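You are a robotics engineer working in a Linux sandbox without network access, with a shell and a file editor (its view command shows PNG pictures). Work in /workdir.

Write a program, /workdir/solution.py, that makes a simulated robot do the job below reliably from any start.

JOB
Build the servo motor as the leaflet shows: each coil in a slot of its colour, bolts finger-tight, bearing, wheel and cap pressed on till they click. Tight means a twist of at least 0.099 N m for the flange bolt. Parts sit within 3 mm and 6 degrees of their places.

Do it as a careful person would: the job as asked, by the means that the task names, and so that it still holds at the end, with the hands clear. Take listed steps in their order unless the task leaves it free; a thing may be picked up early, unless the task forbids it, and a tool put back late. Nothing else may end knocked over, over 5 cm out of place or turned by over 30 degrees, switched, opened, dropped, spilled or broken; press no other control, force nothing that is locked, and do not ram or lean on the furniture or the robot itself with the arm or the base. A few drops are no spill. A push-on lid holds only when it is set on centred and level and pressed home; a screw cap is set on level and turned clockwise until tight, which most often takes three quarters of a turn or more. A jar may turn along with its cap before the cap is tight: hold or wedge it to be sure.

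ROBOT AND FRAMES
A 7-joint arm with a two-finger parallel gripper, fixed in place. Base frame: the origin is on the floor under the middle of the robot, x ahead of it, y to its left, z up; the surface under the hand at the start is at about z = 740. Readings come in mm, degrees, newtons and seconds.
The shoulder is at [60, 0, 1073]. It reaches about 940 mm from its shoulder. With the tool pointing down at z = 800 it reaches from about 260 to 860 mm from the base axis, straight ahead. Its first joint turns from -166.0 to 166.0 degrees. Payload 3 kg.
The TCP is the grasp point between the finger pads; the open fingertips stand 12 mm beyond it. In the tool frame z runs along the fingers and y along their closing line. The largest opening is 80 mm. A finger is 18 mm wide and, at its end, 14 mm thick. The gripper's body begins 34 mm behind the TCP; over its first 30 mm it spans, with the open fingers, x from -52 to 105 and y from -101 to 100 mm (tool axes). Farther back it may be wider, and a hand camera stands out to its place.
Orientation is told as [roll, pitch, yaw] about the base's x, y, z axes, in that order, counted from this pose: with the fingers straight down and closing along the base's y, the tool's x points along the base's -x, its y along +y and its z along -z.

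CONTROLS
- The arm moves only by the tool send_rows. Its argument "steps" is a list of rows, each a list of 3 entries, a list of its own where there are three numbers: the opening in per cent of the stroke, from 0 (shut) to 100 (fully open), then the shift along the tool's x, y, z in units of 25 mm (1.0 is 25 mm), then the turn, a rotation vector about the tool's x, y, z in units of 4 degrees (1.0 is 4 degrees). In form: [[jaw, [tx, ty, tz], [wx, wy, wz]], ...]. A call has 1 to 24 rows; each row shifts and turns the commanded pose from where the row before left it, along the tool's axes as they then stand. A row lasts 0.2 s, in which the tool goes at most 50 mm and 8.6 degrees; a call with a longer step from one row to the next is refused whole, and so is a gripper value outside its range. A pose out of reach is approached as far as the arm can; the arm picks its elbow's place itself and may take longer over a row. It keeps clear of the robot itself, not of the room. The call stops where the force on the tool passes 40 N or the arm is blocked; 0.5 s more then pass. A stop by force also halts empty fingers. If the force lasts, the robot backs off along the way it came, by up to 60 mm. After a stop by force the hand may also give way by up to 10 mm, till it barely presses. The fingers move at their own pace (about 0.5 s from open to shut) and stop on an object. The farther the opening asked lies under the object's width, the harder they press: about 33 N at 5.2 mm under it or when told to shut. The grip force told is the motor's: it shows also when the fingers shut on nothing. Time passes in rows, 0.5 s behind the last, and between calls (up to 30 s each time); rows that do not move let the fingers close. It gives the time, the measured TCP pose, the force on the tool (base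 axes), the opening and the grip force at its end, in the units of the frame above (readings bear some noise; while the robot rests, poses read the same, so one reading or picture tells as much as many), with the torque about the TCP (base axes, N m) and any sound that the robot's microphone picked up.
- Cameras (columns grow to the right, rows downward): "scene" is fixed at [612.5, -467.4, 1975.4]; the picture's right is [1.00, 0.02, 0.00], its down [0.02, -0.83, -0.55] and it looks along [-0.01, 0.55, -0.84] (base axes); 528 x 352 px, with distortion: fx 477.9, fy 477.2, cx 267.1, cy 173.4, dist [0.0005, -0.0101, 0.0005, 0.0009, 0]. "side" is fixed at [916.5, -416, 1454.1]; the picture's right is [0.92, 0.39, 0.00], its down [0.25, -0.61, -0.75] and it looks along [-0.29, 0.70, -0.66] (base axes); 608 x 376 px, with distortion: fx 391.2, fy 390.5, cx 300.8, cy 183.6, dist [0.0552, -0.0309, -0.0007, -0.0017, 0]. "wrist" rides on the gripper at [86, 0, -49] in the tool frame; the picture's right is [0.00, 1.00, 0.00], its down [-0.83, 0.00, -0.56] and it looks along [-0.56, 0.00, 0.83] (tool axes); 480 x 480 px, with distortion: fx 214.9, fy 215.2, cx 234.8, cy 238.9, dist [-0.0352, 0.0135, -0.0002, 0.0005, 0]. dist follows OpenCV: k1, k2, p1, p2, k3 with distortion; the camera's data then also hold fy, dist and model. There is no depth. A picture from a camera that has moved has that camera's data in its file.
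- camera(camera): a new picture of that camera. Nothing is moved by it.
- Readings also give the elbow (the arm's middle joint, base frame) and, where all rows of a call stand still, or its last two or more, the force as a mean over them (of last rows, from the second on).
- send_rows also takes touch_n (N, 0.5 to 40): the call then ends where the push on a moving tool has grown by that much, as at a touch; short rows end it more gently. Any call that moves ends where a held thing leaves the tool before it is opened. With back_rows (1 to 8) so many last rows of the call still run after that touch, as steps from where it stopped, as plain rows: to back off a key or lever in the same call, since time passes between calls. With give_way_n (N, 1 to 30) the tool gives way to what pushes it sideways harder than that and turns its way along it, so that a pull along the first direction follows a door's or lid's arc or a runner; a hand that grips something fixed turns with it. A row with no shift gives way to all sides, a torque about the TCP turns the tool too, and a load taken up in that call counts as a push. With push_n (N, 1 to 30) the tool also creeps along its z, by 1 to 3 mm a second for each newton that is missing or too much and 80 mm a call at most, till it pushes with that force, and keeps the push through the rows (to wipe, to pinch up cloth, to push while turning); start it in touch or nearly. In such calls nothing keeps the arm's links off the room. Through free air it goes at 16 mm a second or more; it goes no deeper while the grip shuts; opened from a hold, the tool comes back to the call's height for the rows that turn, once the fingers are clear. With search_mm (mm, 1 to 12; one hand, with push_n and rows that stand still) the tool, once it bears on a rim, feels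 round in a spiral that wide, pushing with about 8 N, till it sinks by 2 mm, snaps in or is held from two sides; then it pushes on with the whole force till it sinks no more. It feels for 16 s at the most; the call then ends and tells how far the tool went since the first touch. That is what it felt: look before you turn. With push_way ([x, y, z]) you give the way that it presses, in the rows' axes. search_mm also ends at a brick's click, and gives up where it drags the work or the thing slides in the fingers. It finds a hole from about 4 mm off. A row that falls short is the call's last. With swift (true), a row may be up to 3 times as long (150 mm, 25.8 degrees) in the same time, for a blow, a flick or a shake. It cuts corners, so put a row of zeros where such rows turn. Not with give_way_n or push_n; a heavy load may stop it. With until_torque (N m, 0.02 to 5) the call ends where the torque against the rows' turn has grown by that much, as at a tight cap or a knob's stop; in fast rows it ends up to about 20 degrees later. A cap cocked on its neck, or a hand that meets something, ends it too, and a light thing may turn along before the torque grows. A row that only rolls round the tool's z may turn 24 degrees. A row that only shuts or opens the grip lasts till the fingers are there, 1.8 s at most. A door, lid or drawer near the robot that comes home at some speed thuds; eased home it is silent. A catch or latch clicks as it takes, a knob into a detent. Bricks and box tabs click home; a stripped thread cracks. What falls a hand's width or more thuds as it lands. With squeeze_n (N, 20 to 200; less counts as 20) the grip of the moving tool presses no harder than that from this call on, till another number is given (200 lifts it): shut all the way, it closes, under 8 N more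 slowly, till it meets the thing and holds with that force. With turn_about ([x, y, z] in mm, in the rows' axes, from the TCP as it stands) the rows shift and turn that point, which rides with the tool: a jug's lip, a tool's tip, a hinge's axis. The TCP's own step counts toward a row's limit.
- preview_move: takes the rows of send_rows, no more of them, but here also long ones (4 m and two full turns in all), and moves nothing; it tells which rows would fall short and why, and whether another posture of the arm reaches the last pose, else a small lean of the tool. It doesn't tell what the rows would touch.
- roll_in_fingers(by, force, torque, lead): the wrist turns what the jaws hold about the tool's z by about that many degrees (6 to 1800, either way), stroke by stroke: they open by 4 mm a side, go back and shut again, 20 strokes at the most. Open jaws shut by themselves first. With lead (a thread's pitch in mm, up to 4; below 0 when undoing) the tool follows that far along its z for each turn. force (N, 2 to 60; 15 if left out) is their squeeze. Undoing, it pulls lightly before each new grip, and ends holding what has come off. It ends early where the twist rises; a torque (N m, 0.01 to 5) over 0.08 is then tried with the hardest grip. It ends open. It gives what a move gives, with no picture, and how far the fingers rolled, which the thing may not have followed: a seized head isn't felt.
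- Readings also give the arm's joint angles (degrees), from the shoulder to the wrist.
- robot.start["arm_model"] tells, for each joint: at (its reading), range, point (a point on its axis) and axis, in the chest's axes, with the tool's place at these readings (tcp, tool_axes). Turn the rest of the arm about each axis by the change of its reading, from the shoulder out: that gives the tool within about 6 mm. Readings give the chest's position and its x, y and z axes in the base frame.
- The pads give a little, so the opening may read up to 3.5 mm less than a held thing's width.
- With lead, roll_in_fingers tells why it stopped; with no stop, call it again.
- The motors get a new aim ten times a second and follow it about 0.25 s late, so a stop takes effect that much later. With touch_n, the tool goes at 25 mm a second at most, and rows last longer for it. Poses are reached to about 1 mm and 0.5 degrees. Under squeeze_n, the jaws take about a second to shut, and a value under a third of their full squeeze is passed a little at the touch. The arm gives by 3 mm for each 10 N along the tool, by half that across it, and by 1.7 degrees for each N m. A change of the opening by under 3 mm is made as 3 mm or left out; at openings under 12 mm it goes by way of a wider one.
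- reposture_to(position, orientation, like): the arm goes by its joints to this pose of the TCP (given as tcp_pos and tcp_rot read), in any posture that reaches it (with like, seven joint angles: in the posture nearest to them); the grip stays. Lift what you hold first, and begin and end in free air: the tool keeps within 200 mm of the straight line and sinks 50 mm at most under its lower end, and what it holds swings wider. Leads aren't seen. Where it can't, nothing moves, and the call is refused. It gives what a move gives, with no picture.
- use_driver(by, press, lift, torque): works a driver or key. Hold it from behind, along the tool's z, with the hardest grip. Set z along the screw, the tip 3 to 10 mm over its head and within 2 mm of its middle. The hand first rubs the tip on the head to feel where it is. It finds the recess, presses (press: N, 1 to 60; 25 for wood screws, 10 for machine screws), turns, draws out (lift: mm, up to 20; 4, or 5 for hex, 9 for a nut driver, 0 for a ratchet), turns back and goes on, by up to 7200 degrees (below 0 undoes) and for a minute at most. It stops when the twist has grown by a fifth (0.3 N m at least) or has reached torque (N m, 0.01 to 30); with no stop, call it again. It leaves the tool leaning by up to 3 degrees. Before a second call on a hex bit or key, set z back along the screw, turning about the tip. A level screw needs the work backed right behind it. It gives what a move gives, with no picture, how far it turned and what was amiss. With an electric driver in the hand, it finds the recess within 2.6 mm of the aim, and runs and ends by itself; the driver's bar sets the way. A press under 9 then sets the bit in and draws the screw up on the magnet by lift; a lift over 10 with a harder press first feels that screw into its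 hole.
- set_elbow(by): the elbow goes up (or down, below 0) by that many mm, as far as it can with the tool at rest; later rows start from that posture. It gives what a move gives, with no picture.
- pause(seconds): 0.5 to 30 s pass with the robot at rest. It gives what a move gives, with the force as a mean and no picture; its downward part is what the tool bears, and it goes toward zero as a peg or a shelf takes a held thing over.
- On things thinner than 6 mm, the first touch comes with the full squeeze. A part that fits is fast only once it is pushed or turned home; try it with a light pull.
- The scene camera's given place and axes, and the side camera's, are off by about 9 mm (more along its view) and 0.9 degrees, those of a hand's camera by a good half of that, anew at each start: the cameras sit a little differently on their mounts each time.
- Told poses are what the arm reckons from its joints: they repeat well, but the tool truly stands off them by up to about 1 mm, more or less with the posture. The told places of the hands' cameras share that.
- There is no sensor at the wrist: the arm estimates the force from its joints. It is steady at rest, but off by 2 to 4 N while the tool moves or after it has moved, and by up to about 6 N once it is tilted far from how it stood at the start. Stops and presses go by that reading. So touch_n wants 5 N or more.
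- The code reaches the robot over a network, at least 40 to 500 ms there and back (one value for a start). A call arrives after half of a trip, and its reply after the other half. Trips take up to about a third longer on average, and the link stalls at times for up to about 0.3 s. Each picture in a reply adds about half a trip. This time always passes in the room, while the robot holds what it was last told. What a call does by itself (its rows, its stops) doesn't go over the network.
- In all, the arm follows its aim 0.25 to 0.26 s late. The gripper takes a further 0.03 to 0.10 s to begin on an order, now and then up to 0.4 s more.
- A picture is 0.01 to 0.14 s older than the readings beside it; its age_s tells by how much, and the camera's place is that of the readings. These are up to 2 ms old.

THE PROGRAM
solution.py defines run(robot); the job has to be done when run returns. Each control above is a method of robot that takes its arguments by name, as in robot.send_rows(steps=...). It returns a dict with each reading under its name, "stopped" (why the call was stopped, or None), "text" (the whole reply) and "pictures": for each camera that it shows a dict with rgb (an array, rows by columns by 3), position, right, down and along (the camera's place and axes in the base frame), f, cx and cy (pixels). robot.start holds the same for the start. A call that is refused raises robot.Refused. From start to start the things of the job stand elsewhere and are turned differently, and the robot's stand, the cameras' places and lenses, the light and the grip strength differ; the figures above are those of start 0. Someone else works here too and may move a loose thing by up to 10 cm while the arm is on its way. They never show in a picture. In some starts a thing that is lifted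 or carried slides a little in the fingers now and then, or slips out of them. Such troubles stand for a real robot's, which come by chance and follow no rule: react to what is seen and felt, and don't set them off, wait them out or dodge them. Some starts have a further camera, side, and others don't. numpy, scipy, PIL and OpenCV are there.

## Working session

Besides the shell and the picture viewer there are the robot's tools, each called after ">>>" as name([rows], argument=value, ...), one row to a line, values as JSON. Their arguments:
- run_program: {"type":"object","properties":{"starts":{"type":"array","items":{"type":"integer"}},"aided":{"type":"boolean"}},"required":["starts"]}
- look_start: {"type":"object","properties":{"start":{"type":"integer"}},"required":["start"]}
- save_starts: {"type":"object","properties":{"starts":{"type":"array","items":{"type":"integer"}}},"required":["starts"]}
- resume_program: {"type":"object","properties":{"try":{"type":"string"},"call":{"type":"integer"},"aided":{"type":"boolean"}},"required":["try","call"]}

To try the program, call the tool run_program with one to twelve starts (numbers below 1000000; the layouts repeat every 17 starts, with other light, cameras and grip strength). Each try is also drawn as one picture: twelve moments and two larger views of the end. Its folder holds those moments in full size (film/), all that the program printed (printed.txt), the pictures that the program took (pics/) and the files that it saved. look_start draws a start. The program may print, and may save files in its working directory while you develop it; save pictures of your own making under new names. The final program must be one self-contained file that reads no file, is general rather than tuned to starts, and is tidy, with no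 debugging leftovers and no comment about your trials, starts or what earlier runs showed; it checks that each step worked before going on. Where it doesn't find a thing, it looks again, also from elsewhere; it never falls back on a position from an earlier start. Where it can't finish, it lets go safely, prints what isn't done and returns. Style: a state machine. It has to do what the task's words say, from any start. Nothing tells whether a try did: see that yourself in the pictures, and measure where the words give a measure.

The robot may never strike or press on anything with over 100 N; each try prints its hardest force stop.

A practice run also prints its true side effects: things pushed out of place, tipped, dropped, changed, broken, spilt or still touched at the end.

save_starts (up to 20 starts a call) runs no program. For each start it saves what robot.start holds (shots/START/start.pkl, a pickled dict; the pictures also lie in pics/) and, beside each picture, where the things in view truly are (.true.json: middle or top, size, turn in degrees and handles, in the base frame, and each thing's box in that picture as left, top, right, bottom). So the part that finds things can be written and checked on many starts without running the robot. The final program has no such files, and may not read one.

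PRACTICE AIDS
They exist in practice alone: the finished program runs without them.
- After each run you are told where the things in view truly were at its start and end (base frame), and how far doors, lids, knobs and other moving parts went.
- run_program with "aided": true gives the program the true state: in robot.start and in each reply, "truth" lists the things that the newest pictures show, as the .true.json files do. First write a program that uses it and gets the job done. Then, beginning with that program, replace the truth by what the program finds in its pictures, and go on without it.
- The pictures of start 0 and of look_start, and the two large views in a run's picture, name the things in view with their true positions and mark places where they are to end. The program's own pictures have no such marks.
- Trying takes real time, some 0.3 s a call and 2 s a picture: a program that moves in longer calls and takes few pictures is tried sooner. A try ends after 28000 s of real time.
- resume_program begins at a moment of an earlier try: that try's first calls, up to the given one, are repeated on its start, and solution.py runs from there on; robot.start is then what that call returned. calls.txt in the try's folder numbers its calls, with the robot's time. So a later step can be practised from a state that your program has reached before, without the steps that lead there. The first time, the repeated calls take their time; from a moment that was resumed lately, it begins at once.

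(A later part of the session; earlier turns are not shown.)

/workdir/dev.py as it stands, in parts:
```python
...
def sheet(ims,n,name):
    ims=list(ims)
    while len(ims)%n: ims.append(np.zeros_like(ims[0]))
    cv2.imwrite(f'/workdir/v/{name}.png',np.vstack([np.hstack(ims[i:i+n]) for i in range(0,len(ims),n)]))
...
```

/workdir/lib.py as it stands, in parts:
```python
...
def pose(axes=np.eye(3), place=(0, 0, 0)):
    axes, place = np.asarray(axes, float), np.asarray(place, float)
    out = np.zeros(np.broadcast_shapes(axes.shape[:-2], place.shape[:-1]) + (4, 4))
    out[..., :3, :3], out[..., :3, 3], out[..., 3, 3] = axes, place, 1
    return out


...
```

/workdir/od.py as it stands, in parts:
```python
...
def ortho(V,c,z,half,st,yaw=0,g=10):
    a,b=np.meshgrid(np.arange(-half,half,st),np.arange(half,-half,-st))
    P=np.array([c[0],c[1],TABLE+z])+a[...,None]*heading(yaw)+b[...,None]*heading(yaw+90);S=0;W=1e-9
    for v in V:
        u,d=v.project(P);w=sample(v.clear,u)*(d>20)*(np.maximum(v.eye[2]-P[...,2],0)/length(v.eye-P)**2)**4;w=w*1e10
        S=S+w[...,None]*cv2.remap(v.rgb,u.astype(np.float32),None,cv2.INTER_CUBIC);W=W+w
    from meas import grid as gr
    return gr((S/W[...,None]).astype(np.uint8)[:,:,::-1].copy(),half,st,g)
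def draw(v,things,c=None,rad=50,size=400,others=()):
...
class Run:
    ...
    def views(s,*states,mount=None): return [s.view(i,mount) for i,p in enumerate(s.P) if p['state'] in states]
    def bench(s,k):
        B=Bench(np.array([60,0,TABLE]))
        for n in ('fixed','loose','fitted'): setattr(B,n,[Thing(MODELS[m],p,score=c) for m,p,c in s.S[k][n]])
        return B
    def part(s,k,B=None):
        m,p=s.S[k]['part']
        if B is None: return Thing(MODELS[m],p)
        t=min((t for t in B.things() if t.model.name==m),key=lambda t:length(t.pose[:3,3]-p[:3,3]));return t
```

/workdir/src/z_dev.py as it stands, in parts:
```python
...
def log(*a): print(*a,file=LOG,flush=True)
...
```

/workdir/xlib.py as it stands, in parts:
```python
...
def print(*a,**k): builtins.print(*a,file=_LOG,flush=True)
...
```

View /workdir/v/a.png

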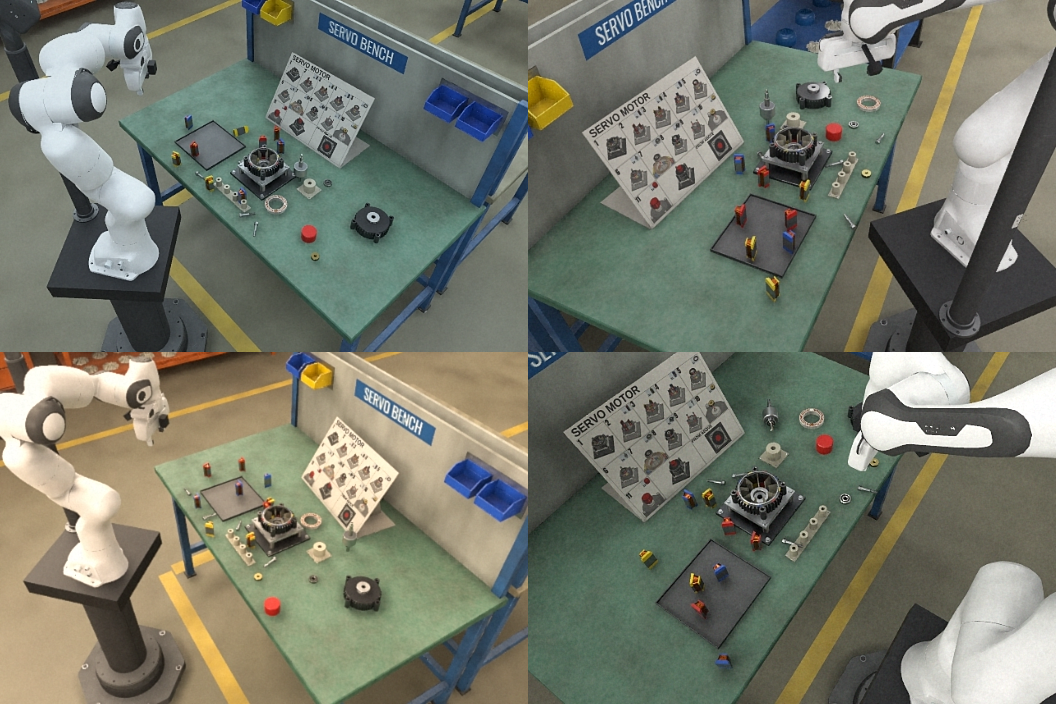

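```bash
cd /workdir && cat > lv.sh <<'E'
# lv.sh run from to : condensed log between state numbers
awk -v a=$2 -v b=$3 '/^[A-Z_]+ \[[0-9]+\]/{match($0,/\[[0-9]+\]/);k=substr($0,RSTART+1,RLENGTH-2)+0} k>=a&&k<=b' runs/$1/log.txt | sed 's/ real[0-9]* cpu[0-9]*//; s/  */ /g; s/\[ /[/g; s/ \]/]/g' | grep -v "${4:-^ #\|^CHOOSE\|^RELEASE\|^ACCEPT\|^INSERT\|^CARRY\|^APPROACH\|^GRASP\|^ goal}" | cut -c1-${5:-170}
E
sh lv.sh 014_start74 2 75
```

```text
INSPECT [3] red coil [120. 572. 773.7] yaw-105.5 tilt0.0 s0.55
 pic 15 true [120.0, 571.0, 774.0] yaw-105.0 tilt0
 confirm red coil [1.3 0.5 -0.5] tilt0 0.73
PREPARE [4] red coil [121.3 572.4 773.2] yaw-105.9 tilt0.1 s0.73
 plan home=True w21 grip0.0 pick0.5/0 open37 place2.3/0 [314.7 497.5 792.]
 pic 16 true [120.0, 571.0, 774.0] yaw-105.0 tilt0
 confirm red coil [-1.5 -1. 1.6] tilt1 0.68
 pic 17 true [120.0, 572.0, 834.0] yaw-106.0 tilt0
 inhand [-0.4 0.4 1.] [-0.5 0.3 -0.1] s0.63 [118.7 572.1 833.6] tilt1.0
 pic 18 true [288.0, 437.0, 909.0] yaw-145.0 tilt1
 inhand [-0.1 0.2 0.6] [-0.2 1.3 -0.6] s0.59 [286.9 437.3 907.8] tilt0.9
CHECK [10] red coil [286.7 438.9 821.4] yaw-144.9 tilt0.7 s0.68
 pic 19 true [287.0, 438.0, 823.0] yaw-145.0 tilt0
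 checked (array([287.7, 438.4, 822.5]), 2.1) tilt0.0 yaw-145.0 s0.38
INSPECT [13] red coil [-97.5 673. 770.4] yaw-177.9 tilt0.0 s0.48
 pic 20 true [-97.0, 673.0, 771.0] yaw-177.0 tilt0
 confirm red coil [0.4 -0.6 0.] tilt0 0.56
PREPARE [14] red coil [-97.1 672.4 770.4] yaw-178.6 tilt0.1 s0.56
 plan home=True w21 grip0.0 pick0.6/0 open37 place2.3/0 [314.7 497.5 792.]
 pic 21 true [-97.0, 673.0, 771.0] yaw-177.0 tilt0
 confirm red coil [-0.3 0.1 -0.1] tilt0 0.58
 TROUBLE [' ~~~~~~~~~~~~~~~^^', ' File "solution.py", line 1558, in watch_load']
RECOVER [17] red coil [-97.2 672.2 830.5] yaw-178.0 tilt0.1 s0.58
LOSE [18] red coil [-97.2 672.2 830.5] yaw-178.0 tilt0.1 s0.58
SEARCH [19]
 pic 22 
 pic 23 
 pic 24 
 pic 25 
 confirm red coil [0.3 -0.4 -0.] tilt0 0.54
 rear housing[687. 297. 766.]t0s0.57 cap[404. 138. 757.]t0s0.71 busbar ring[413. 361. 747.]t0s0.79 rotor[517. 179. 811.]t0s0.63 red coil[101. 838. 770.]t0s0.54 yellow coi
INSPECT [21] red coil [-159.5 710.2 750.5] yaw167.8 tilt89.9 s0.55
 pic 26 true [-159.0, 710.0, 750.0] yaw155.0 tilt90
 pic 27 true [-159.0, 710.0, 750.0] yaw155.0 tilt90
 confirm red coil [-0. -0.1 -0.4] tilt90 0.64
PREPARE [22] red coil [-159.5 710.1 750.1] yaw164.6 tilt89.9 s0.64
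 plan home=False w61 grip22.0 pick0.8/0 open77 place0.5/0 [626.3 8.1 750.5]
 pic 28 true [-159.0, 710.0, 750.0] yaw155.0 tilt90
 confirm red coil [-0.1 -0.2 -0.1] tilt90 0.66
 pic 29 true [-158.0, 710.0, 810.0] yaw-76.0 tilt90
 inhand [-0.6 0. 0.5] [0.1 -0.8 -0.2] s0.55 [-159.6 710.8 809.4] tilt89.8
 pic 30 true [630.0, 88.0, 786.0] yaw-99.0 tilt90
 inhand [-0.1 0.1 0.1] [0. -0.2 -0.4] s0.50 [628.7 89.4 785.] tilt89.7
INSPECT [29] red coil [628.5 88.2 750.1] yaw-79.3 tilt90.0 s0.66
 pic 31 true [630.0, 87.0, 750.0] yaw180.0 tilt90
 pic 32 true [630.0, 87.0, 750.0] yaw180.0 tilt90
 confirm red coil [1.2 -0.6 0.1] tilt90 0.69
PREPARE [30] red coil [629.7 87.6 750.2] yaw84.3 tilt90.0 s0.69
 plan home=False w61 grip22.0 pick0.5/0 open77 place0.5/0 [626.3 8.1 750.5]
 pic 33 true [630.0, 87.0, 750.0] yaw180.0 tilt90
 confirm red coil [0. -0.1 -0.] tilt90 0.69
 pic 34 true [631.0, 86.0, 810.0] yaw-17.0 tilt90
 inhand [0.3 0. 0.6] [0.1 -0.7 0.1] s0.56 [629.2 86.7 809.6] tilt90.2
 pic 35 true [629.0, 88.0, 784.0] yaw-92.0 tilt90
 inhand [-0.3 0. 0.1] [0.1 -0.1 0.2] s0.50 [627.4 88.7 783.5] tilt90.1
INSPECT [37] red coil [628.5 88.1 749.5] yaw-30.4 tilt90.2 s0.69
 pic 36 true [630.0, 87.0, 750.0] yaw-180.0 tilt90
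 pic 37 true [630.0, 87.0, 750.0] yaw-180.0 tilt90
 confirm red coil [1.3 -1.2 0.7] tilt90 0.64
PREPARE [38] red coil [629.8 86.9 750.2] yaw145.3 tilt89.9 s0.64
 plan home=False w61 grip22.0 pick0.5/0 open77 place0.5/0 [626.3 8.1 750.5]
 pic 38 true [630.0, 87.0, 750.0] yaw-180.0 tilt90
 confirm red coil [-0.1 -0. -0.1] tilt90 0.67
 TROUBLE [' ~~~~~~~~~~~~~~~^^', ' File "solution.py", line 1558, in watch_load']
RECOVER [41] red coil [630.1 86.9 810.5] yaw20.4 tilt90.1 s0.67
LOSE [42] red coil [630.1 86.9 810.5] yaw20.4 tilt90.1 s0.67
SEARCH [43]
 pic 39 
 pic 40 
 pic 41 
 pic 42 
 confirm rear housing [0.1 -0. 0.3] tilt0 0.55
 confirm cap [0.2 0.1 -0.1] tilt0 0.66
 confirm bearing [0.2 -0.4 -0.1] tilt0 0.21
 rear housing[687. 297. 766.]t0s0.55 cap[405. 138. 757.]t0s0.66 busbar ring[413. 361. 747.]t0s0.79 rotor[518. 179. 811.]t0s0.56 red coil[101. 838. 770.]t0s0.54 yellow coi
INSPECT [45] red coil [644.7 87.6 750.1] yaw-155.9 tilt90.0 s0.63
 pic 43 true [645.0, 88.0, 750.0] yaw-153.0 tilt90
 pic 44 true [645.0, 88.0, 750.0] yaw-153.0 tilt90
 confirm red coil [0.2 -0.2 0.2] tilt90 0.62
PREPARE [46] red coil [644.9 87.5 750.3] yaw133.6 tilt89.9 s0.62
 plan home=False w61 grip22.0 pick0.5/0 open77 place0.5/0 [626.3 8.1 750.5]
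 pic 45 true [645.0, 88.0, 750.0] yaw-153.0 tilt90
 confirm red coil [-0.1 -0.1 -0.1] tilt90 0.64
 pic 46 true [646.0, 87.0, 810.0] yaw100.0 tilt90
 inhand [-0.7 -0.1 0.5] [0. -0.7 -0.] s0.54 [644.9 87.4 809.4] tilt90.0
 pic 47 true [629.0, 88.0, 785.0] yaw-97.0 tilt90
 inhand [2.1 -0.4 -0.9] [-0. 0.7 -0.1] s0.60 [627.8 86.4 785.4] tilt90.0
INSPECT [53] red coil [627.2 88.3 751.3] yaw-6.3 tilt90.2 s0.64
 pic 48 true [628.0, 90.0, 750.0] yaw180.0 tilt90
 pic 49 true [628.0, 90.0, 750.0] yaw180.0 tilt90
 confirm red coil [0.8 1.5 -1.2] tilt90 0.71
PREPARE [54] red coil [628.1 89.7 750.2] yaw105.4 tilt90.0 s0.71
 plan home=False w61 grip22.0 pick0.5/0 open77 place0.5/0 [626.3 8.1 750.5]
 pic 50 true [628.0, 90.0, 750.0] yaw180.0 tilt90
 confirm red coil [-0.1 -0. 0.] tilt90 0.72
 pic 51 true [630.0, 90.0, 810.0] yaw179.0 tilt90
 inhand [-0.9 -0. 0.5] [-0.3 -0.7 -0.2] s0.56 [628.5 90.8 809.7] tilt89.7
 pic 52 true [629.0, 88.0, 785.0] yaw-89.0 tilt90
 inhand [0. 0. 0.] [-0. 0.1 -0.2] s0.48 [627.7 88.4 784.9] tilt90.0
INSPECT [61] red coil [628.1 88.6 749.9] yaw-157.7 tilt89.9 s0.72
 pic 53 true [630.0, 88.0, 750.0] yaw180.0 tilt90
 pic 54 true [630.0, 88.0, 750.0] yaw180.0 tilt90
 confirm red coil [1.7 -0.8 0.3] tilt90 0.65
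PREPARE [62] red coil [629.8 87.9 750.2] yaw122.2 tilt90.0 s0.65
 plan home=False w61 grip22.0 pick0.5/0 open77 place0.5/0 [626.3 8.1 750.5]
 pic 55 true [630.0, 88.0, 750.0] yaw180.0 tilt90
 confirm red coil [-0.1 -0. -0.1] tilt90 0.67
 pic 56 true [630.0, 88.0, 811.0] yaw-152.0 tilt90
 inhand [1.6 -0.5 -0.7] [-0.5 0.1 -0.8] s0.62 [629.2 86.2 811.5] tilt89.4
 pic 57 true [596.0, 11.0, 784.0] yaw11.0 tilt90
 inhand [0.7 -0.1 -0.2] [-0.2 0.4 0.1] s0.62 [595.7 7.8 784.7] tilt89.7
INSPECT [69] red coil [595.8 8.2 751.3] yaw-62.3 tilt90.1 s0.67
 pic 58 true [596.0, 11.0, 750.0] yaw179.0 tilt90
 pic 59 true [596.0, 11.0, 750.0] yaw179.0 tilt90
 confirm red coil [0.2 3. -1.1] tilt90 0.64
PREPARE [70] red coil [596. 11.2 750.3] yaw128.8 tilt89.9 s0.64
 plan home=False w61 grip22.0 pick0.5/0 open77 place0.5/0 [626.3 8.1 750.5]
 pic 60 true [596.0, 11.0, 750.0] yaw179.0 tilt90
 confirm red coil [0.1 -0.2 -0.1] tilt90 0.64
 pic 61 true [597.0, 12.0, 810.0] yaw179.0 tilt90
 inhand [0.8 -0.2 -0.5] [-0.5 -0.5 -1.6] s0.54 [595.5 10.8 810.5] tilt89.4
 pic 62 true [597.0, 10.0, 784.0] yaw-72.0 tilt90
 inhand [1.6 -0.3 -0.6] [-0. 0.8 0.4] s0.61 [595.8 6.9 784.8] tilt89.8
```

```bash
cd /workdir && for r in runs/014_start* runs/012_start1[3-6]; do awk -v r=$r '/^PREPARE/{p=$0} /plan home/{pl=$0} /^GRASP/{g=1;n=0;next} /^[A-Z]/{if(g&&pl~/w30/){print r,substr(p,1,70),substr(pl,8,55),ws,$1};g=0;ws=""} g&&/^   #/{match($0,/ w [0-9.]+/);ws=ws substr($0,RSTART+2,RLENGTH-2)}' $r/log.txt; done | sed 's/  */ /g'; sh lv.sh 014_start68 40 125 | grep -v "^ pic\|^CHECK\|checked"
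```

```text
runs/014_start68 PREPARE [4] red coil [539.4 411.4 770.5] yaw109.1 tilt0.1 s0.57 real23 home=False w30 grip16.4 pick2.6/10 open46 place0.6/10 46.0 46.0 30.6 30.6 CARRY
runs/014_start73 PREPARE [74] blue coil [661.8 -76. 770.5] yaw-89.6 tilt0.1 s0.72 real home=False w30 grip16.4 pick1.7/10 open46 place0.6/10 46.0 46.0 30.6 30.6 CARRY
runs/014_start74 PREPARE [160] yellow coil [190.8 416.9 764.5] yaw-153.2 tilt54.8 s0.62 home=False w30 grip20.0 pick5.4/5 open46 place3.6/50 [ 45.6 45.6 30.5 30.5 CARRY
runs/014_start76 PREPARE [84] blue coil [584.3 344.2 770.5] yaw1.6 tilt0.1 s0.54 real72 home=False w30 grip16.0 pick8.1/12 open50 place0.5/0 [ 50.0 50.0 32.0 29.2 CARRY
INSPECT [41] yellow coil [359.1 251.9 770.4] yaw-90.3 tilt0.1 s0.58
 confirm yellow coil [-0.7 -0.1 0.1] tilt0 0.64
PREPARE [42] yellow coil [358.4 251.8 770.5] yaw-91.2 tilt0.1 s0.64
 plan home=True w21 grip0.0 pick1.4/0 open37 place2.4/0 [591.5 281.5 792.]
 confirm yellow coil [0.1 -0. 0.] tilt0 0.63
 inhand [-0.5 -0. 0.4] [0. 0.6 0.3] s0.69 [359. 251.1 830.] tilt0.5
 inhand [-0.1 0.1 0.] [0.1 -0.1 -0.1] s0.70 [591.6 282.3 908.7] tilt0.2
INSPECT [51] yellow coil [527.2 227.3 770.8] yaw136.4 tilt0.0 s0.55
 confirm yellow coil [0.1 0.2 -0.4] tilt0 0.65
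PREPARE [52] yellow coil [527.3 227.4 770.4] yaw136.9 tilt0.1 s0.65
 plan home=True w21 grip0.0 pick2.8/0 open37 place2.4/0 [574.6 344.6 792.]
 confirm yellow coil [-0.2 -0.1 0.] tilt0 0.63
 inhand [-0.3 0.3 0.5] [0.3 0.9 -0.4] s0.72 [527.1 227.8 829.4] tilt0.9
 inhand [-0.2 0. 0.2] [0.2 0.1 -0.1] s0.69 [575. 345. 908.3] tilt0.2
INSPECT [61] yellow coil [536.5 446.6 770.7] yaw-44.8 tilt20.7 s0.56
 confirm yellow coil [-0.6 0. -20.4] tilt90 0.5
PREPARE [62] yellow coil [535.9 446.6 750.3] yaw-34.0 tilt90.1 s0.50
RAKE [63] yellow coil [535.9 446.6 750.3] yaw-34.0 tilt90.1 s0.50
LOSE [64] yellow coil [535.9 446.6 750.3] yaw-34.0 tilt90.1 s0.50
SEARCH [65]
 confirm bolt [0.6 1.8 1.6] tilt85 0.4
 rear housing[946. 93. 766.]t0s0.49 cap[671. -33. 757.]t0s0.66 busbar ring[713. 410. 747.]t0s0.74 rotor[873. 292. 811.]t0s0.52 blue coil[489. 593. 770.]t0s0.48 blue coil[
INSPECT [67] yellow coil [515.1 419.4 750.4] yaw-96.2 tilt90.0 s0.52
 confirm yellow coil [-0.1 0.3 -0.2] tilt90 0.51
PREPARE [68] yellow coil [515. 419.7 750.2] yaw-22.0 tilt90.0 s0.51
RAKE [69] yellow coil [515. 419.7 750.2] yaw-22.0 tilt90.0 s0.51
LOSE [70] yellow coil [515. 419.7 750.2] yaw-22.0 tilt90.0 s0.51
SEARCH [71]
 confirm busbar ring [-0.2 0. -0.2] tilt0 0.65
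 confirm bolt [-0.3 -0.8 -0.] tilt85 0.34
 rear housing[946. 93. 766.]t0s0.49 cap[671. -33. 757.]t0s0.66 busbar ring[713. 410. 747.]t0s0.65 rotor[873. 292. 811.]t0s0.52 blue coil[489. 593. 771.]t0s0.47 blue coil[
INSPECT [73] yellow coil [531.7 437.7 750.5] yaw57.9 tilt90.0 s0.52
 confirm yellow coil [-0.1 0.3 -0.3] tilt90 0.62
PREPARE [74] yellow coil [531.6 438. 750.2] yaw-111.7 tilt90.0 s0.62
RAKE [75] yellow coil [531.6 438. 750.2] yaw-111.7 tilt90.0 s0.62
LOSE [76] yellow coil [531.6 438. 750.2] yaw-111.7 tilt90.0 s0.62
SEARCH [77]
 confirm bolt [0.4 0.5 0.1] tilt85 0.39
 rear housing[946. 93. 766.]t0s0.49 cap[671. -33. 757.]t0s0.66 busbar ring[713. 410. 747.]t0s0.75 rotor[873. 292. 811.]t0s0.52 blue coil[489. 593. 770.]t0s0.48 blue coil[
INSPECT [79] yellow coil [509.2 427.3 750.5] yaw-37.3 tilt90.0 s0.53
 confirm yellow coil [-0. -0. -0.2] tilt90 0.56
PREPARE [80] yellow coil [509.2 427.2 750.2] yaw6.7 tilt90.0 s0.56
RAKE [81] yellow coil [509.2 427.2 750.2] yaw6.7 tilt90.0 s0.56
LOSE [82] yellow coil [509.2 427.2 750.2] yaw6.7 tilt90.0 s0.56
SEARCH [83]
 confirm busbar ring [0. 0.5 -0.2] tilt0 0.74
 rear housing[946. 93. 766.]t0s0.49 cap[671. -33. 757.]t0s0.66 busbar ring[713. 410. 747.]t0s0.74 rotor[873. 292. 811.]t0s0.52 blue coil[489. 593. 770.]t0s0.47 blue coil[
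INSPECT [85] yellow coil [525.3 446.7 750.4] yaw-151.2 tilt90.0 s0.53
 confirm yellow coil [-0.1 0.5 -0.] tilt90 0.65
PREPARE [86] yellow coil [525.2 447.2 750.3] yaw-75.2 tilt89.9 s0.65
RAKE [87] yellow coil [525.2 447.2 750.3] yaw-75.2 tilt89.9 s0.65
LOSE [88] yellow coil [525.2 447.2 750.3] yaw-75.2 tilt89.9 s0.65
SEARCH [89]
 confirm bolt [-0.2 1.4 -0.] tilt86 0.34
 rear housing[946. 93. 766.]t0s0.49 cap[671. -33. 757.]t0s0.66 busbar ring[713. 410. 747.]t0s0.76 rotor[873. 292. 811.]t0s0.52 blue coil[489. 593. 770.]t0s0.51 blue coil[
INSPECT [91] yellow coil [503.2 435. 750.4] yaw170.2 tilt90.0 s0.51
 confirm yellow coil [0. -0. -0.] tilt90 0.54
PREPARE [92] yellow coil [503.2 435. 750.4] yaw41.0 tilt90.0 s0.54
RAKE [93] yellow coil [503.2 435. 750.4] yaw41.0 tilt90.0 s0.54
LOSE [94] yellow coil [503.2 435. 750.4] yaw41.0 tilt90.0 s0.54
SEARCH [95]
 confirm busbar ring [-0.3 -0.3 -0.2] tilt0 0.72
 rear housing[946. 93. 766.]t0s0.49 cap[671. -33. 757.]t0s0.66 busbar ring[713. 410. 747.]t0s0.72 rotor[873. 292. 811.]t0s0.52 blue coil[489. 593. 771.]t0s0.50 blue coil[
INSPECT [97] yellow coil [520.7 456.3 750.4] yaw91.6 tilt90.0 s0.54
 confirm yellow coil [0.3 0.1 -0.1] tilt90 0.63
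PREPARE [98] yellow coil [521.1 456.3 750.3] yaw-165.9 tilt90.0 s0.63
 plan home=False w61 grip22.0 pick16.8/23 open78 place1.2/23 [115.9 582.4 750.5]
RAKE [99] yellow coil [521.1 456.3 750.3] yaw-165.9 tilt90.0 s0.63
LOSE [100] yellow coil [521.1 456.3 750.3] yaw-165.9 tilt90.0 s0.63
SEARCH [101]
 confirm busbar ring [0.8 0.3 -0.1] tilt0 0.68
 rear housing[946. 93. 766.]t0s0.49 cap[671. -33. 757.]t0s0.66 busbar ring[714. 410. 747.]t0s0.68 rotor[873. 292. 811.]t0s0.52 blue coil[489. 594. 770.]t0s0.55 blue coil[
INSPECT [103] yellow coil [480. 456.8 750.3] yaw-165.7 tilt90.0 s0.49
 confirm yellow coil [0.1 -0.3 -0.1] tilt90 0.55
PREPARE [104] yellow coil [480.1 456.5 750.2] yaw109.0 tilt90.1 s0.55
 plan home=False w61 grip22.0 pick2.8/0 open77 place0.6/0 [115.9 582.4 750.5]
 confirm yellow coil [-0. 0.1 -0.1] tilt90 0.58
LOSE [107] yellow coil [480.1 456.6 750.1] yaw116.1 tilt90.1 s0.58
SEARCH [108]
 confirm busbar ring [-0.2 0.2 -0.] tilt0 0.74
 rear housing[946. 93. 766.]t0s0.49 cap[671. -33. 757.]t0s0.66 busbar ring[714. 410. 747.]t0s0.74 rotor[873. 292. 811.]t0s0.52 blue coil[489. 593. 770.]t0s0.53 blue coil[
INSPECT [110] yellow coil [480. 456.6 750.4] yaw-65.9 tilt90.0 s0.52
 confirm yellow coil [-0.1 0.1 -0.2] tilt90 0.58
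PREPARE [111] yellow coil [480. 456.8 750.2] yaw52.4 tilt90.0 s0.58
 plan home=False w61 grip22.0 pick2.7/0 open77 place0.6/0 [115.9 582.4 750.5]
 confirm yellow coil [0.2 -0.3 -0.3] tilt90 0.59
LOSE [114] yellow coil [480.1 456.5 749.9] yaw-130.6 tilt90.0 s0.59
SEARCH [115]
 confirm blue coil [0.9 -0.6 0.2] tilt0 0.49
 rear housing[946. 93. 766.]t0s0.49 cap[671. -33. 757.]t0s0.66 busbar ring[714. 410. 747.]t0s0.74 rotor[873. 292. 811.]t0s0.52 blue coil[489. 593. 771.]t0s0.52 blue coil[
INSPECT [117] yellow coil [479.9 456.4 750.4] yaw-28.9 tilt90.0 s0.55
 confirm yellow coil [-0.2 0.4 -0.2] tilt90 0.61
PREPARE [118] yellow coil [479.8 456.9 750.2] yaw4.5 tilt90.0 s0.61
 plan home=False w61 grip22.0 pick2.9/0 open77 place0.6/0 [115.9 582.4 750.5]
 confirm yellow coil [0.2 -0.2 -0.2] tilt90 0.6
LOSE [121] yellow coil [480. 456.7 750.] yaw-79.7 tilt89.9 s0.60
SEARCH [122]
 confirm blue coil [-0.4 0.2 -0.] tilt0 0.5
 rear housing[946. 93. 766.]t0s0.49 cap[671. -33. 757.]t0s0.66 busbar ring[714. 410. 747.]t0s0.74 rotor[873. 292. 811.]t0s0.52 blue coil[489. 593. 771.]t0s0.52 blue coil[
SKIP
INSPECT [125] blue coil [252.5 390.5 770.5] yaw40.2 tilt0.1 s0.50
 confirm blue coil [-0.1 0.9 -0.1] tilt0 0.63
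```

```bash
cd /workdir && sh lv.sh 014_start68 104 106 "^xx" 220; sh lv.sh 014_start68 63 63 "^xx" 220;  sh lv.sh 014_start68 69 69 "^xx" 220; cat > q.py <<'E'
from od import *
R=Run('014_start68');ims=[]
for k in (61,67,73,103,105):
    B=R.bench(k+1);t=R.part(k+1,B);v=R.views(k)[0];ims.append(draw(v,[t],t.middle,110,380));print(k,t.pose[2,:3],t.pose[:3,2])
ims.append(ortho(R.views(0,1),(520,440),2,190,1,0,20))
sheet(ims,3,'a')
E
python3 q.py
```

```text
PREPARE [104] yellow coil [480.1 456.5 750.2] yaw109.0 tilt90.1 s0.55
 plan home=False w61 grip22.0 pick2.8/0 open77 place0.6/0 [115.9 582.4 750.5]
APPROACH [105] yellow coil [480.1 456.5 750.2] yaw109.0 tilt90.1 s0.55
 #304 t685 send17 [480.6 457.3 828.4] F [0.3 0. 1.1] w 77.0 
 pic 88 true [480.0, 457.0, 750.0] yaw-90.0 tilt90
 confirm yellow coil [-0. 0.1 -0.1] tilt90 0.58
GRASP [106] yellow coil [480.1 456.6 750.1] yaw116.1 tilt90.1 s0.58
 #306 t686 send1 [480.6 457.3 828.4] F [0.4 -0.1 1.] w 77.0 
 #307 t690 send12 {'touch_n': 8.0} [481. 458.2 763.7] F [-0.4 -0.4 1.7] w 76.8 stopped in row 10: the force on the tool changed by as much as was asked; the commanded pose now lies on the row's line, as far along as the 
 #308 t692 send6 {'touch_n': 8.0} [481.3 458.1 764.] F [-0.1 -0.8 2.5] w 76.8 stopped in row 4: the force on the tool changed by as much as was asked; the commanded pose now lies on the row's line, as far along as the to
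 #309 t692 send1 [481.3 458.1 764.2] F [-0.4 -1.2 2.7] w 76.8 
 #310 t694 send6 [479.4 457.4 828.6] F [0.8 -0.4 0.5] w 77.0 
RAKE [63] yellow coil [535.9 446.6 750.3] yaw-34.0 tilt90.1 s0.50
 #148 t284 send1 [544. 442.1 854.3] F [-0.2 0.8 1.3] w 0.0 
 #149 t289 send24 [549.3 470.7 833.6] F [-0.5 0. 1.9] w 0.0 
 #150 t290 send2 [550.2 472.9 833.8] F [0. -0.5 1.6] w 0.0 
 #151 t294 send12 {'touch_n': 8.0} [572.9 450.2 765.1] F [-0.5 0.9 2.1] w 0.0 
 #152 t297 send13 {'touch_n': 14.0} [518. 449.9 765.5] F [1.7 1.1 1.4] w 0.0 
 #153 t298 send2 [521.1 449.7 765.3] F [0.1 0.5 1.7] w 0.0 
 #154 t300 send7 [499.1 471.6 833.] F [0.2 0.8 1.1] w 0.0 
RAKE [69] yellow coil [515. 419.7 750.2] yaw-22.0 tilt90.0 s0.51
 #172 t346 send1 [496.1 429.6 830.9] F [-1.2 -0.5 1.1] w 0.0 
 #173 t351 send24 [471.1 424.6 833.5] F [0.5 0.5 1.3] w 0.0 
 #174 t356 send12 {'touch_n': 8.0} [488.2 398.7 765.6] F [0.4 1.7 2.8] w 0.0 
 #175 t358 send12 {'touch_n': 14.0} [498.1 452.7 765.7] F [0.3 -0.3 4.] w 0.0 
 #176 t360 send2 [497.6 450.3 765.6] F [0.3 1.4 2.8] w 0.0 
 #177 t362 send7 [479.4 476.2 833.4] F [0. 1. -0.3] w 0.0 
61 [-1. -0. -0.] [-0.7   0.71 -0.  ]
67 [-1.  0.  0.] [ 0.76 -0.64  0.  ]
73 [-1. -0.  0.] [ 0.43 -0.9   0.  ]
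103 [-1. -0. -0.] [-0.16 -0.99 -0.  ]
105 [-1. -0. -0.] [-0.15 -0.99 -0.  ]
```

View /workdir/v/a.png

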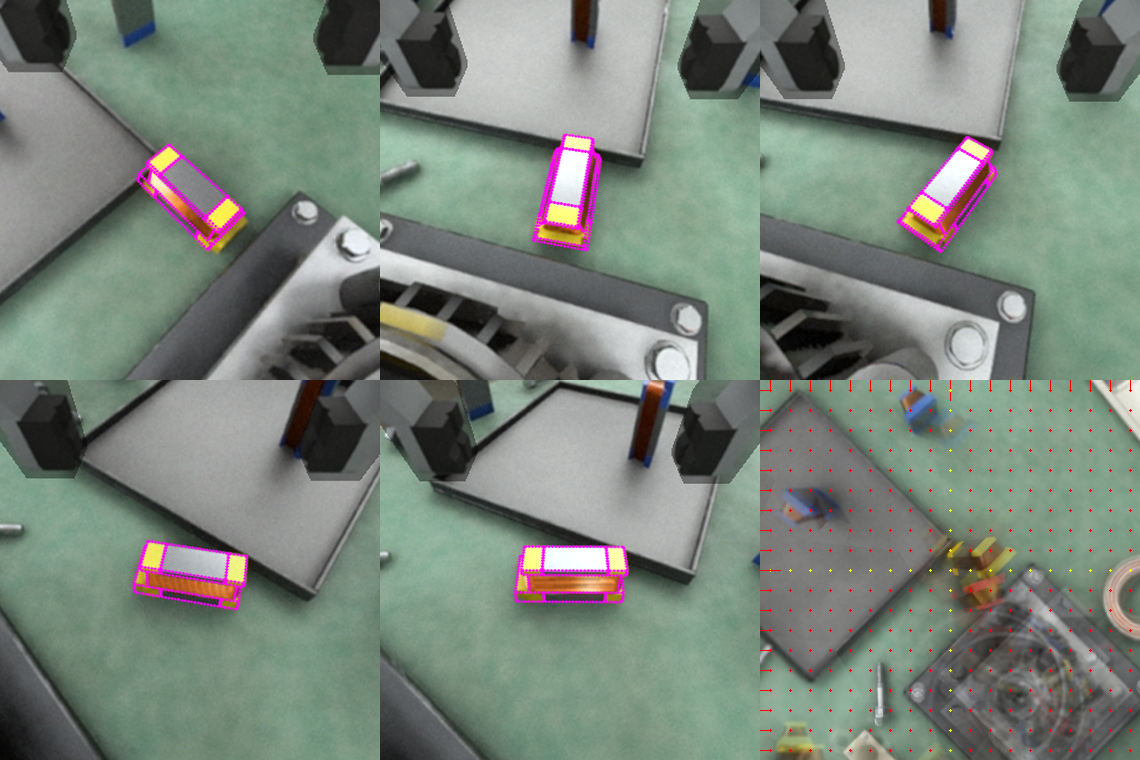

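```bash
cd /workdir && F="^ #\|^CHOOSE\|^RELEASE\|^ACCEPT\|^INSERT\|^CARRY\|^APPROACH\|^GRASP\|^ goal\|^ confirm\|^INSPECT\|^ rear h"; sh lv.sh 014_start74 130 190 "$F" 130 | grep -v "^ pic [0-9]* $"; echo; sh lv.sh 014_start69 20 62 "$F" 130 | grep -v "^ pic [0-9]* $"
```

```text
 pic 97 true [598.0, 7.0, 785.0] yaw-68.0 tilt90
 inhand [-0.1 0. 0.1] [-0.1 0. -0.1] s0.50 [596.3 8.1 784.4] tilt90.0
 pic 98 true [597.0, 8.0, 750.0] yaw180.0 tilt90
 pic 99 true [597.0, 8.0, 750.0] yaw180.0 tilt90
PREPARE [135] red coil [597. 7.4 750.2] yaw68.9 tilt90.0 s0.59
 plan home=False w61 grip22.0 pick0.5/0 open77 place0.5/0 [626.3 8.1 750.5]
 pic 100 true [597.0, 8.0, 750.0] yaw180.0 tilt90
 pic 101 true [598.0, 7.0, 810.0] yaw-7.0 tilt90
 inhand [-0.2 -0. 0.1] [-0.2 -0.8 -0.5] s0.53 [596.8 7.6 809.8] tilt89.9
 pic 102 true [597.0, 9.0, 785.0] yaw-73.0 tilt90
 inhand [0.7 -0.1 -0.3] [-0.3 0.1 -0.3] s0.51 [595.7 7.9 784.4] tilt90.0
 pic 103 true [597.0, 9.0, 750.0] yaw179.0 tilt90
 pic 104 true [597.0, 9.0, 750.0] yaw179.0 tilt90
PREPARE [143] red coil [597. 8.7 750.3] yaw71.2 tilt90.0 s0.62
 plan home=False w61 grip22.0 pick0.5/0 open77 place0.5/0 [626.3 8.1 750.5]
 pic 105 true [597.0, 9.0, 750.0] yaw179.0 tilt90
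 pic 106 true [598.0, 10.0, 810.0] yaw178.0 tilt90
 inhand [-1. 0.1 0.7] [-0.5 -0.9 -0.8] s0.51 [596.9 10.2 809.6] tilt89.5
 pic 107 true [598.0, 8.0, 785.0] yaw-74.0 tilt90
 inhand [-0.2 0. 0.1] [-0.2 -0. -0.2] s0.51 [596.3 8.9 784.2] tilt89.8
 pic 108 true [598.0, 8.0, 750.0] yaw179.0 tilt90
 pic 109 true [598.0, 8.0, 750.0] yaw179.0 tilt90
PREPARE [151] red coil [597.4 7.4 750.2] yaw41.2 tilt90.0 s0.60
 plan home=False w61 grip22.0 pick0.5/0 open77 place0.5/0 [626.3 8.1 750.5]
 pic 110 true [598.0, 8.0, 750.0] yaw179.0 tilt90
 pic 111 true [598.0, 8.0, 810.0] yaw-3.0 tilt90
 inhand [-0.3 -0. 0.4] [0. -0.4 -0.4] s0.51 [596.9 8. 809.5] tilt90.0
 pic 112 true [597.0, 8.0, 784.0] yaw-49.0 tilt90
 inhand [2. -0.4 -0.9] [-0.1 0.2 0.1] s0.59 [596.2 6.7 784.7] tilt90.1
SKIP
 pic 113 true [191.0, 417.0, 765.0] yaw-154.0 tilt55
 pic 114 true [191.0, 417.0, 765.0] yaw-154.0 tilt55
PREPARE [160] yellow coil [190.8 416.9 764.5] yaw-153.2 tilt54.8 s0.62
 plan home=False w30 grip20.0 pick5.4/5 open46 place3.6/50 [627.8 136.1 740.]
 pic 115 true [191.0, 417.0, 765.0] yaw-154.0 tilt55
 pic 116 true [191.0, 417.0, 824.0] yaw-153.0 tilt55
 inhand [-0.6 -0.1 0.2] [0.4 -0.3 0.] s0.82 [191.9 417.2 823.6] tilt55.1
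 pic 117 true [485.0, 57.0, 805.0] yaw120.0 tilt0
 inhand [0. 0. -0.1] [0. -0.3 0.3] s0.83 [485.3 57.6 804.4] tilt0.4
 pic 118 true [484.0, 56.0, 771.0] yaw120.0 tilt0
PREPARE [168] yellow coil [484.4 56.1 770.5] yaw120.1 tilt0.1 s0.72
 plan home=True w21 grip0.0 pick0.9/0 open37 place2.3/0 [291.4 486.6 792.]
 pic 119 true [484.0, 56.0, 771.0] yaw120.0 tilt0
 pic 120 true [484.0, 56.0, 830.0] yaw120.0 tilt0
 inhand [-0.2 0.3 0.1] [0. 0.8 -1.] s0.71 [484.4 56.5 830.4] tilt0.8
 pic 121 true [291.0, 486.0, 910.0] yaw134.0 tilt1
 inhand [-0.2 0. 0.2] [0.1 0.1 -0.2] s0.68 [290.8 486.6 910.] tilt0.2
CHECK [174] yellow coil [291.5 486.4 822.6] yaw135.1 tilt0.2 s0.66
 pic 122 true [292.0, 486.0, 823.0] yaw134.0 tilt0
 checked (array([291.2, 486.4, 822.5]), 1.0) tilt0.0 yaw135.0 s0.45
 pic 123 true [185.0, 736.0, 751.0] yaw145.0 tilt90
 pic 124 true [185.0, 736.0, 751.0] yaw145.0 tilt90
PREPARE [178] yellow coil [184.9 736.1 751.3] yaw145.4 tilt90.0 s0.67
 plan home=False w21 grip12.0 pick5.1/24 open39 place3.1/28 [650.9 156. 751.3]
 pic 125 true [185.0, 736.0, 751.0] yaw145.0 tilt90
 pic 126 true [187.0, 735.0, 811.0] yaw144.0 tilt90
 inhand [0.4 -0.2 -0.] [1.7 0.5 0.] s0.52 [186.7 735.2 810.8] tilt90.0
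 pic 127 true [628.0, 136.0, 786.0] yaw-49.0 tilt90
 inhand [0.6 -0.3 -0.5] [1.4 -0.6 0.6] s0.66 [626.9 135.1 786.] tilt90.4
 pic 128 true [629.0, 136.0, 751.0] yaw-49.0 tilt90
 pic 129 true [629.0, 136.0, 751.0] yaw-49.0 tilt90
PREPARE [186] yellow coil [628.3 136.3 751.2] yaw-49.3 tilt90.1 s0.77
 plan home=False w21 grip12.0 pick3.6/24 open39 place3.1/28 [650.9 156. 751.3]
 pic 130 true [629.0, 136.0, 751.0] yaw-49.0 tilt90
 pic 131 true [628.0, 138.0, 812.0] yaw-50.0 tilt90
 inhand [0.4 -0.3 -0.2] [2.2 0.1 -0.] s0.61 [627.4 137.4 811.6] tilt90.3
 pic 132 true [629.0, 136.0, 785.0] yaw-49.0 tilt90
 inhand [0.2 -0.2 -0.1] [1. -0.3 0.5] s0.65 [628.4 135.2 785.4] tilt90.1

CHECK [20] red coil [565.6 374.3 822.5] yaw-24.9 tilt0.6 s0.57
 pic 23 true [564.0, 373.0, 823.0] yaw-25.0 tilt0
 checked (array([565.1, 372.5, 822.6]), 0.7) tilt0.0 yaw-25.0 s0.42
 pic 24 true [351.0, 781.0, 771.0] yaw118.0 tilt0
PREPARE [24] red coil [351.4 782.4 770.5] yaw116.0 tilt0.1 s0.57
 plan home=True w21 grip1.8 pick4.1/20 open37 place2.7/20 [500.2 367.3 792.]
 pic 25 true [351.0, 781.0, 771.0] yaw118.0 tilt0
 pic 26 true [350.0, 782.0, 831.0] yaw117.0 tilt0
 inhand [-1.5 -0.1 1.3] [-0.1 0.9 0.2] s0.60 [350.4 781.9 829.3] tilt0.9
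 TROUBLE [' ~~~~~~~~~~~~~~~^^', ' File "solution.py", line 1558, in watch_load']
RECOVER [28] red coil [499.3 552.4 924.4] yaw-42.6 tilt22.4 s0.53
LOSE [29] red coil [499.3 552.4 924.4] yaw-42.6 tilt22.4 s0.53
SEARCH [30]
 pic 31 true [402.0, 640.0, 750.0] yaw51.0 tilt90
 pic 32 true [402.0, 640.0, 750.0] yaw51.0 tilt90
PREPARE [33] red coil [402.7 640.4 750.3] yaw98.8 tilt89.9 s0.70
RAKE [34] red coil [402.7 640.4 750.3] yaw98.8 tilt89.9 s0.70
LOSE [35] red coil [402.7 640.4 750.3] yaw98.8 tilt89.9 s0.70
SEARCH [36]
 pic 37 true [393.0, 672.0, 750.0] yaw48.0 tilt90
 pic 38 true [393.0, 672.0, 750.0] yaw48.0 tilt90
PREPARE [39] red coil [394. 672. 750.2] yaw23.9 tilt89.9 s0.65
 plan home=False w61 grip22.0 pick1.4/0 open77 place0.7/0 [67.9 662.5 750.5]
RAKE [40] red coil [394. 672. 750.2] yaw23.9 tilt89.9 s0.65
LOSE [41] red coil [394. 672. 750.2] yaw23.9 tilt89.9 s0.65
SEARCH [42]
 pic 43 true [377.0, 710.0, 750.0] yaw46.0 tilt90
 pic 44 true [377.0, 710.0, 750.0] yaw46.0 tilt90
PREPARE [45] red coil [378.4 710.5 750.4] yaw91.6 tilt89.9 s0.63
 plan home=False w61 grip22.0 pick2.1/0 open77 place0.7/0 [67.9 662.5 750.5]
RAKE [46] red coil [378.4 710.5 750.4] yaw91.6 tilt89.9 s0.63
LOSE [47] red coil [378.4 710.5 750.4] yaw91.6 tilt89.9 s0.63
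SEARCH [48]
 pic 49 true [360.0, 740.0, 750.0] yaw60.0 tilt90
 pic 50 true [360.0, 740.0, 750.0] yaw60.0 tilt90
PREPARE [51] red coil [361. 740.3 750.3] yaw120.0 tilt89.9 s0.68
 plan home=False w61 grip22.0 pick10.2/23 open78 place1.1/23 [67.9 662.5 750.5]
 pic 51 true [360.0, 740.0, 750.0] yaw60.0 tilt90
LOSE [54] red coil [360.6 740.3 750.1] yaw128.1 tilt90.0 s0.67
SEARCH [55]
 pic 56 true [359.0, 740.0, 750.0] yaw60.0 tilt90
 pic 57 true [359.0, 740.0, 750.0] yaw60.0 tilt90
PREPARE [58] red coil [360. 739.7 750.1] yaw95.2 tilt89.8 s0.64
 plan home=False w61 grip22.0 pick10.1/23 open78 place1.1/23 [67.9 662.5 750.5]
RAKE [59] red coil [360. 739.7 750.1] yaw95.2 tilt89.8 s0.64
LOSE [60] red coil [360. 739.7 750.1] yaw95.2 tilt89.8 s0.64
SEARCH [61]
```

```bash
cd /workdir && sh lv.sh 014_start69 53 53 "^xx" 160; F="^ #\|^CHOOSE\|^RELEASE\|^ACCEPT\|^INSERT\|^CARRY\|^APPROACH\|^GRASP\|^ goal\|^ confirm\|^INSPECT\|^ rear h";  sh lv.sh 014_start84 20 60 "$F" 130 | grep -v "^ pic [0-9]* $"; cat src/d_hand.py; grep -n "def gaps" -A16 src/c_solids.py
```

```text
GRASP [53] red coil [360.6 740.3 750.1] yaw128.1 tilt90.0 s0.67
 #160 t409 send1 [380.6 718.1 826.] F [-2.7 2. -0.1] w 80.0 
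 #161 t413 send12 {'touch_n': 8.0} [360.4 739.8 757.2] F [-1.8 1.9 -0.4] w 80.0 
 #162 t415 send1 [359.7 739.6 757.1] F [-2.3 2.4 0.] w 64.1 
 #163 t416 send1 [359.7 739.7 757.1] F [-2.1 2.8 0.] w 78.3 
 #164 t418 send6 [380.8 718.4 825.9] F [-3. 4.7 -1.2] w 78.3 
PREPARE [20] red coil [430.6 587. 770.4] yaw-51.7 tilt0.2 s0.62
 plan home=True w21 grip0.4 pick0.8/10 open37 place2.4/10 [423.4 444. 792.]
 pic 27 true [431.0, 587.0, 771.0] yaw-51.0 tilt0
 pic 28 true [431.0, 586.0, 831.0] yaw-51.0 tilt1
 inhand [-0.8 0.2 0.5] [-0.4 0.5 0.5] s0.66 [431.2 586.5 829.6] tilt0.6
 pic 29 true [423.0, 443.0, 910.0] yaw-25.0 tilt1
 inhand [-0.4 0.1 0.4] [-0. 1.2 -0.2] s0.71 [423.1 443.7 908.1] tilt1.2
CHECK [26] red coil [423.4 443.6 821.6] yaw-25.2 tilt0.2 s0.60
 pic 30 true [423.0, 444.0, 823.0] yaw-25.0 tilt0
 checked (array([422.1, 444.5, 822.2]), 2.5) tilt0.0 yaw-25.1 s0.44
SEARCH [29]
SEARCH [31]
SEARCH [33]
SEARCH [35]
SEARCH [37]
SEARCH [39]
SEARCH [41]
SEARCH [43]
SEARCH [45]
SEARCH [47]
SKIP
 pic 171 true [327.0, 347.0, 771.0] yaw19.0 tilt0
PREPARE [51] yellow coil [327.1 347. 770.5] yaw19.2 tilt0.1 s0.67
 plan home=True w21 grip1.8 pick3.2/20 open37 place2.7/20 [362.6 486.7 792.]
 pic 172 true [327.0, 347.0, 771.0] yaw19.0 tilt0
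 pic 173 true [326.0, 347.0, 830.0] yaw19.0 tilt1
 inhand [-1. 0.4 1.2] [-0.1 0.4 -0.8] s0.79 [326.5 347.1 828.5] tilt0.7
 pic 174 true [426.0, 470.0, 910.0] yaw14.0 tilt0
 inhand [0.3 0.1 -0.1] [-0.2 0. 0.1] s0.77 [426.2 470. 908.2] tilt0.1
CHECK [57] yellow coil [425.9 469.3 821.4] yaw15.1 tilt0.2 s0.60
 pic 175 true [425.0, 469.0, 823.0] yaw15.0 tilt0
 checked (array([426.8, 468.6, 822.2]), 3.0) tilt0.0 yaw14.9 s0.64
 pic 176 true [258.0, 503.0, 771.0] yaw99.0 tilt0


# ----------------------------------------------------------------------------------------------------------- the hand

CAMERA_MOUNT = pose(np.transpose([[0, 1, 0], [-0.8269, 0, -0.5623], [-0.5623, 0, 0.8269]]), (86, 0, -48))
FINGERTIP = 12.0
FINGER_SECTIONS = np.array([[12, 9, 0, 14], [-8, 9, 0, 17], [-22, 10.5, 8, 26], [-35, 10.5, 0, 26]])
"""A finger's cross-sections: level, half width, and how far its inner and outer faces are behind the pad."""


def finger_corners(opening, side):
    return np.array([[[x, side * (opening / 2 + y), level] for x, y in
                      ((-half, inner), (half, inner), (half, outer), (-half, outer))]
                     for level, half, inner, outer in FINGER_SECTIONS])


def hand_outlines(opening):
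    """The corners of the convex pieces of the hand that show in its camera's pictures."""
    yield grid([-18, 20], [-101, 101], [-34, -45])
    for side in (-1, 1):
        corners = finger_corners(opening, side)
        for i in range(len(corners) - 1):
            yield corners[i:i + 2].reshape(-1, 3)


def skin(corners, step):
    """Points all over a box-like piece, which is given by its corners as a 2 x 2 x 2 block."""
    corners = np.reshape(corners, (2, 2, 2, 3)).astype(float)
    counts = [np.ceil(length(np.diff(corners, axis=axis)).max() / step) + 1 for axis in range(3)]
    lattice = ndimage.zoom(corners, np.r_[np.divide(counts, 2), 1], order=1, mode='nearest')
    outside = np.ones(lattice.shape[:3], bool)
    outside[1:-1, 1:-1, 1:-1] = False
    return lattice[outside]


def bar(profile, half, step):
    return skin([[x, y, z] for x, z in profile for y in (-half, half)], step)


FINGER_POINTS = np.concatenate([skin(finger_corners(0, side)[i:i + 2, [0, 1, 3, 2]], step)
                                for side in (-1, 1) for i, step in enumerate((4.5, 6, 7))])
FINGER_WAYS = np.repeat([-Y, Y], len(FINGER_POINTS) // 2, 0)
PALM_POINTS = np.concatenate([bar([(-18, -34), (18, -34), (-25, -95), (25, -95)], 101, 11),
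                              bar([(-52, -45), (-28, -45), (-52, -82), (-28, -82)], 18, 10),
                              bar([(76, -62), (97, -49), (90, -82), (108, -68)], 14, 10),
                              bar([(25, -82), (78, -64), (30, -100), (86, -80)], 14, 14)])
WRIST_BALLS = np.array([[0, 0, -135, 52], [0, -70, -132, 42], [0, 75, -125, 32], [0, 0, -190, 50], [0, 0, -245, 50.0]])
FOREARM_RADIUS = 68.0


def finger_points(opening):
    return FINGER_POINTS + np.multiply.outer(np.divide(opening, 2), FINGER_WAYS)
210:def gaps(points, things, within):
211-    """How far points are from the nearest of the things, up to a limit."""
212-    out = np.full(points.shape[:-1], within)
213-    if points.size:
214-        low, high = points.reshape(-1, 3).min(0), points.reshape(-1, 3).max(0)
215-        for thing in things:
216-            if length(np.clip(thing.middle, low, high) - thing.middle) < thing.model.radius + within:
217-                out = np.minimum(out, thing.distance(points, within))
218-    return out
```

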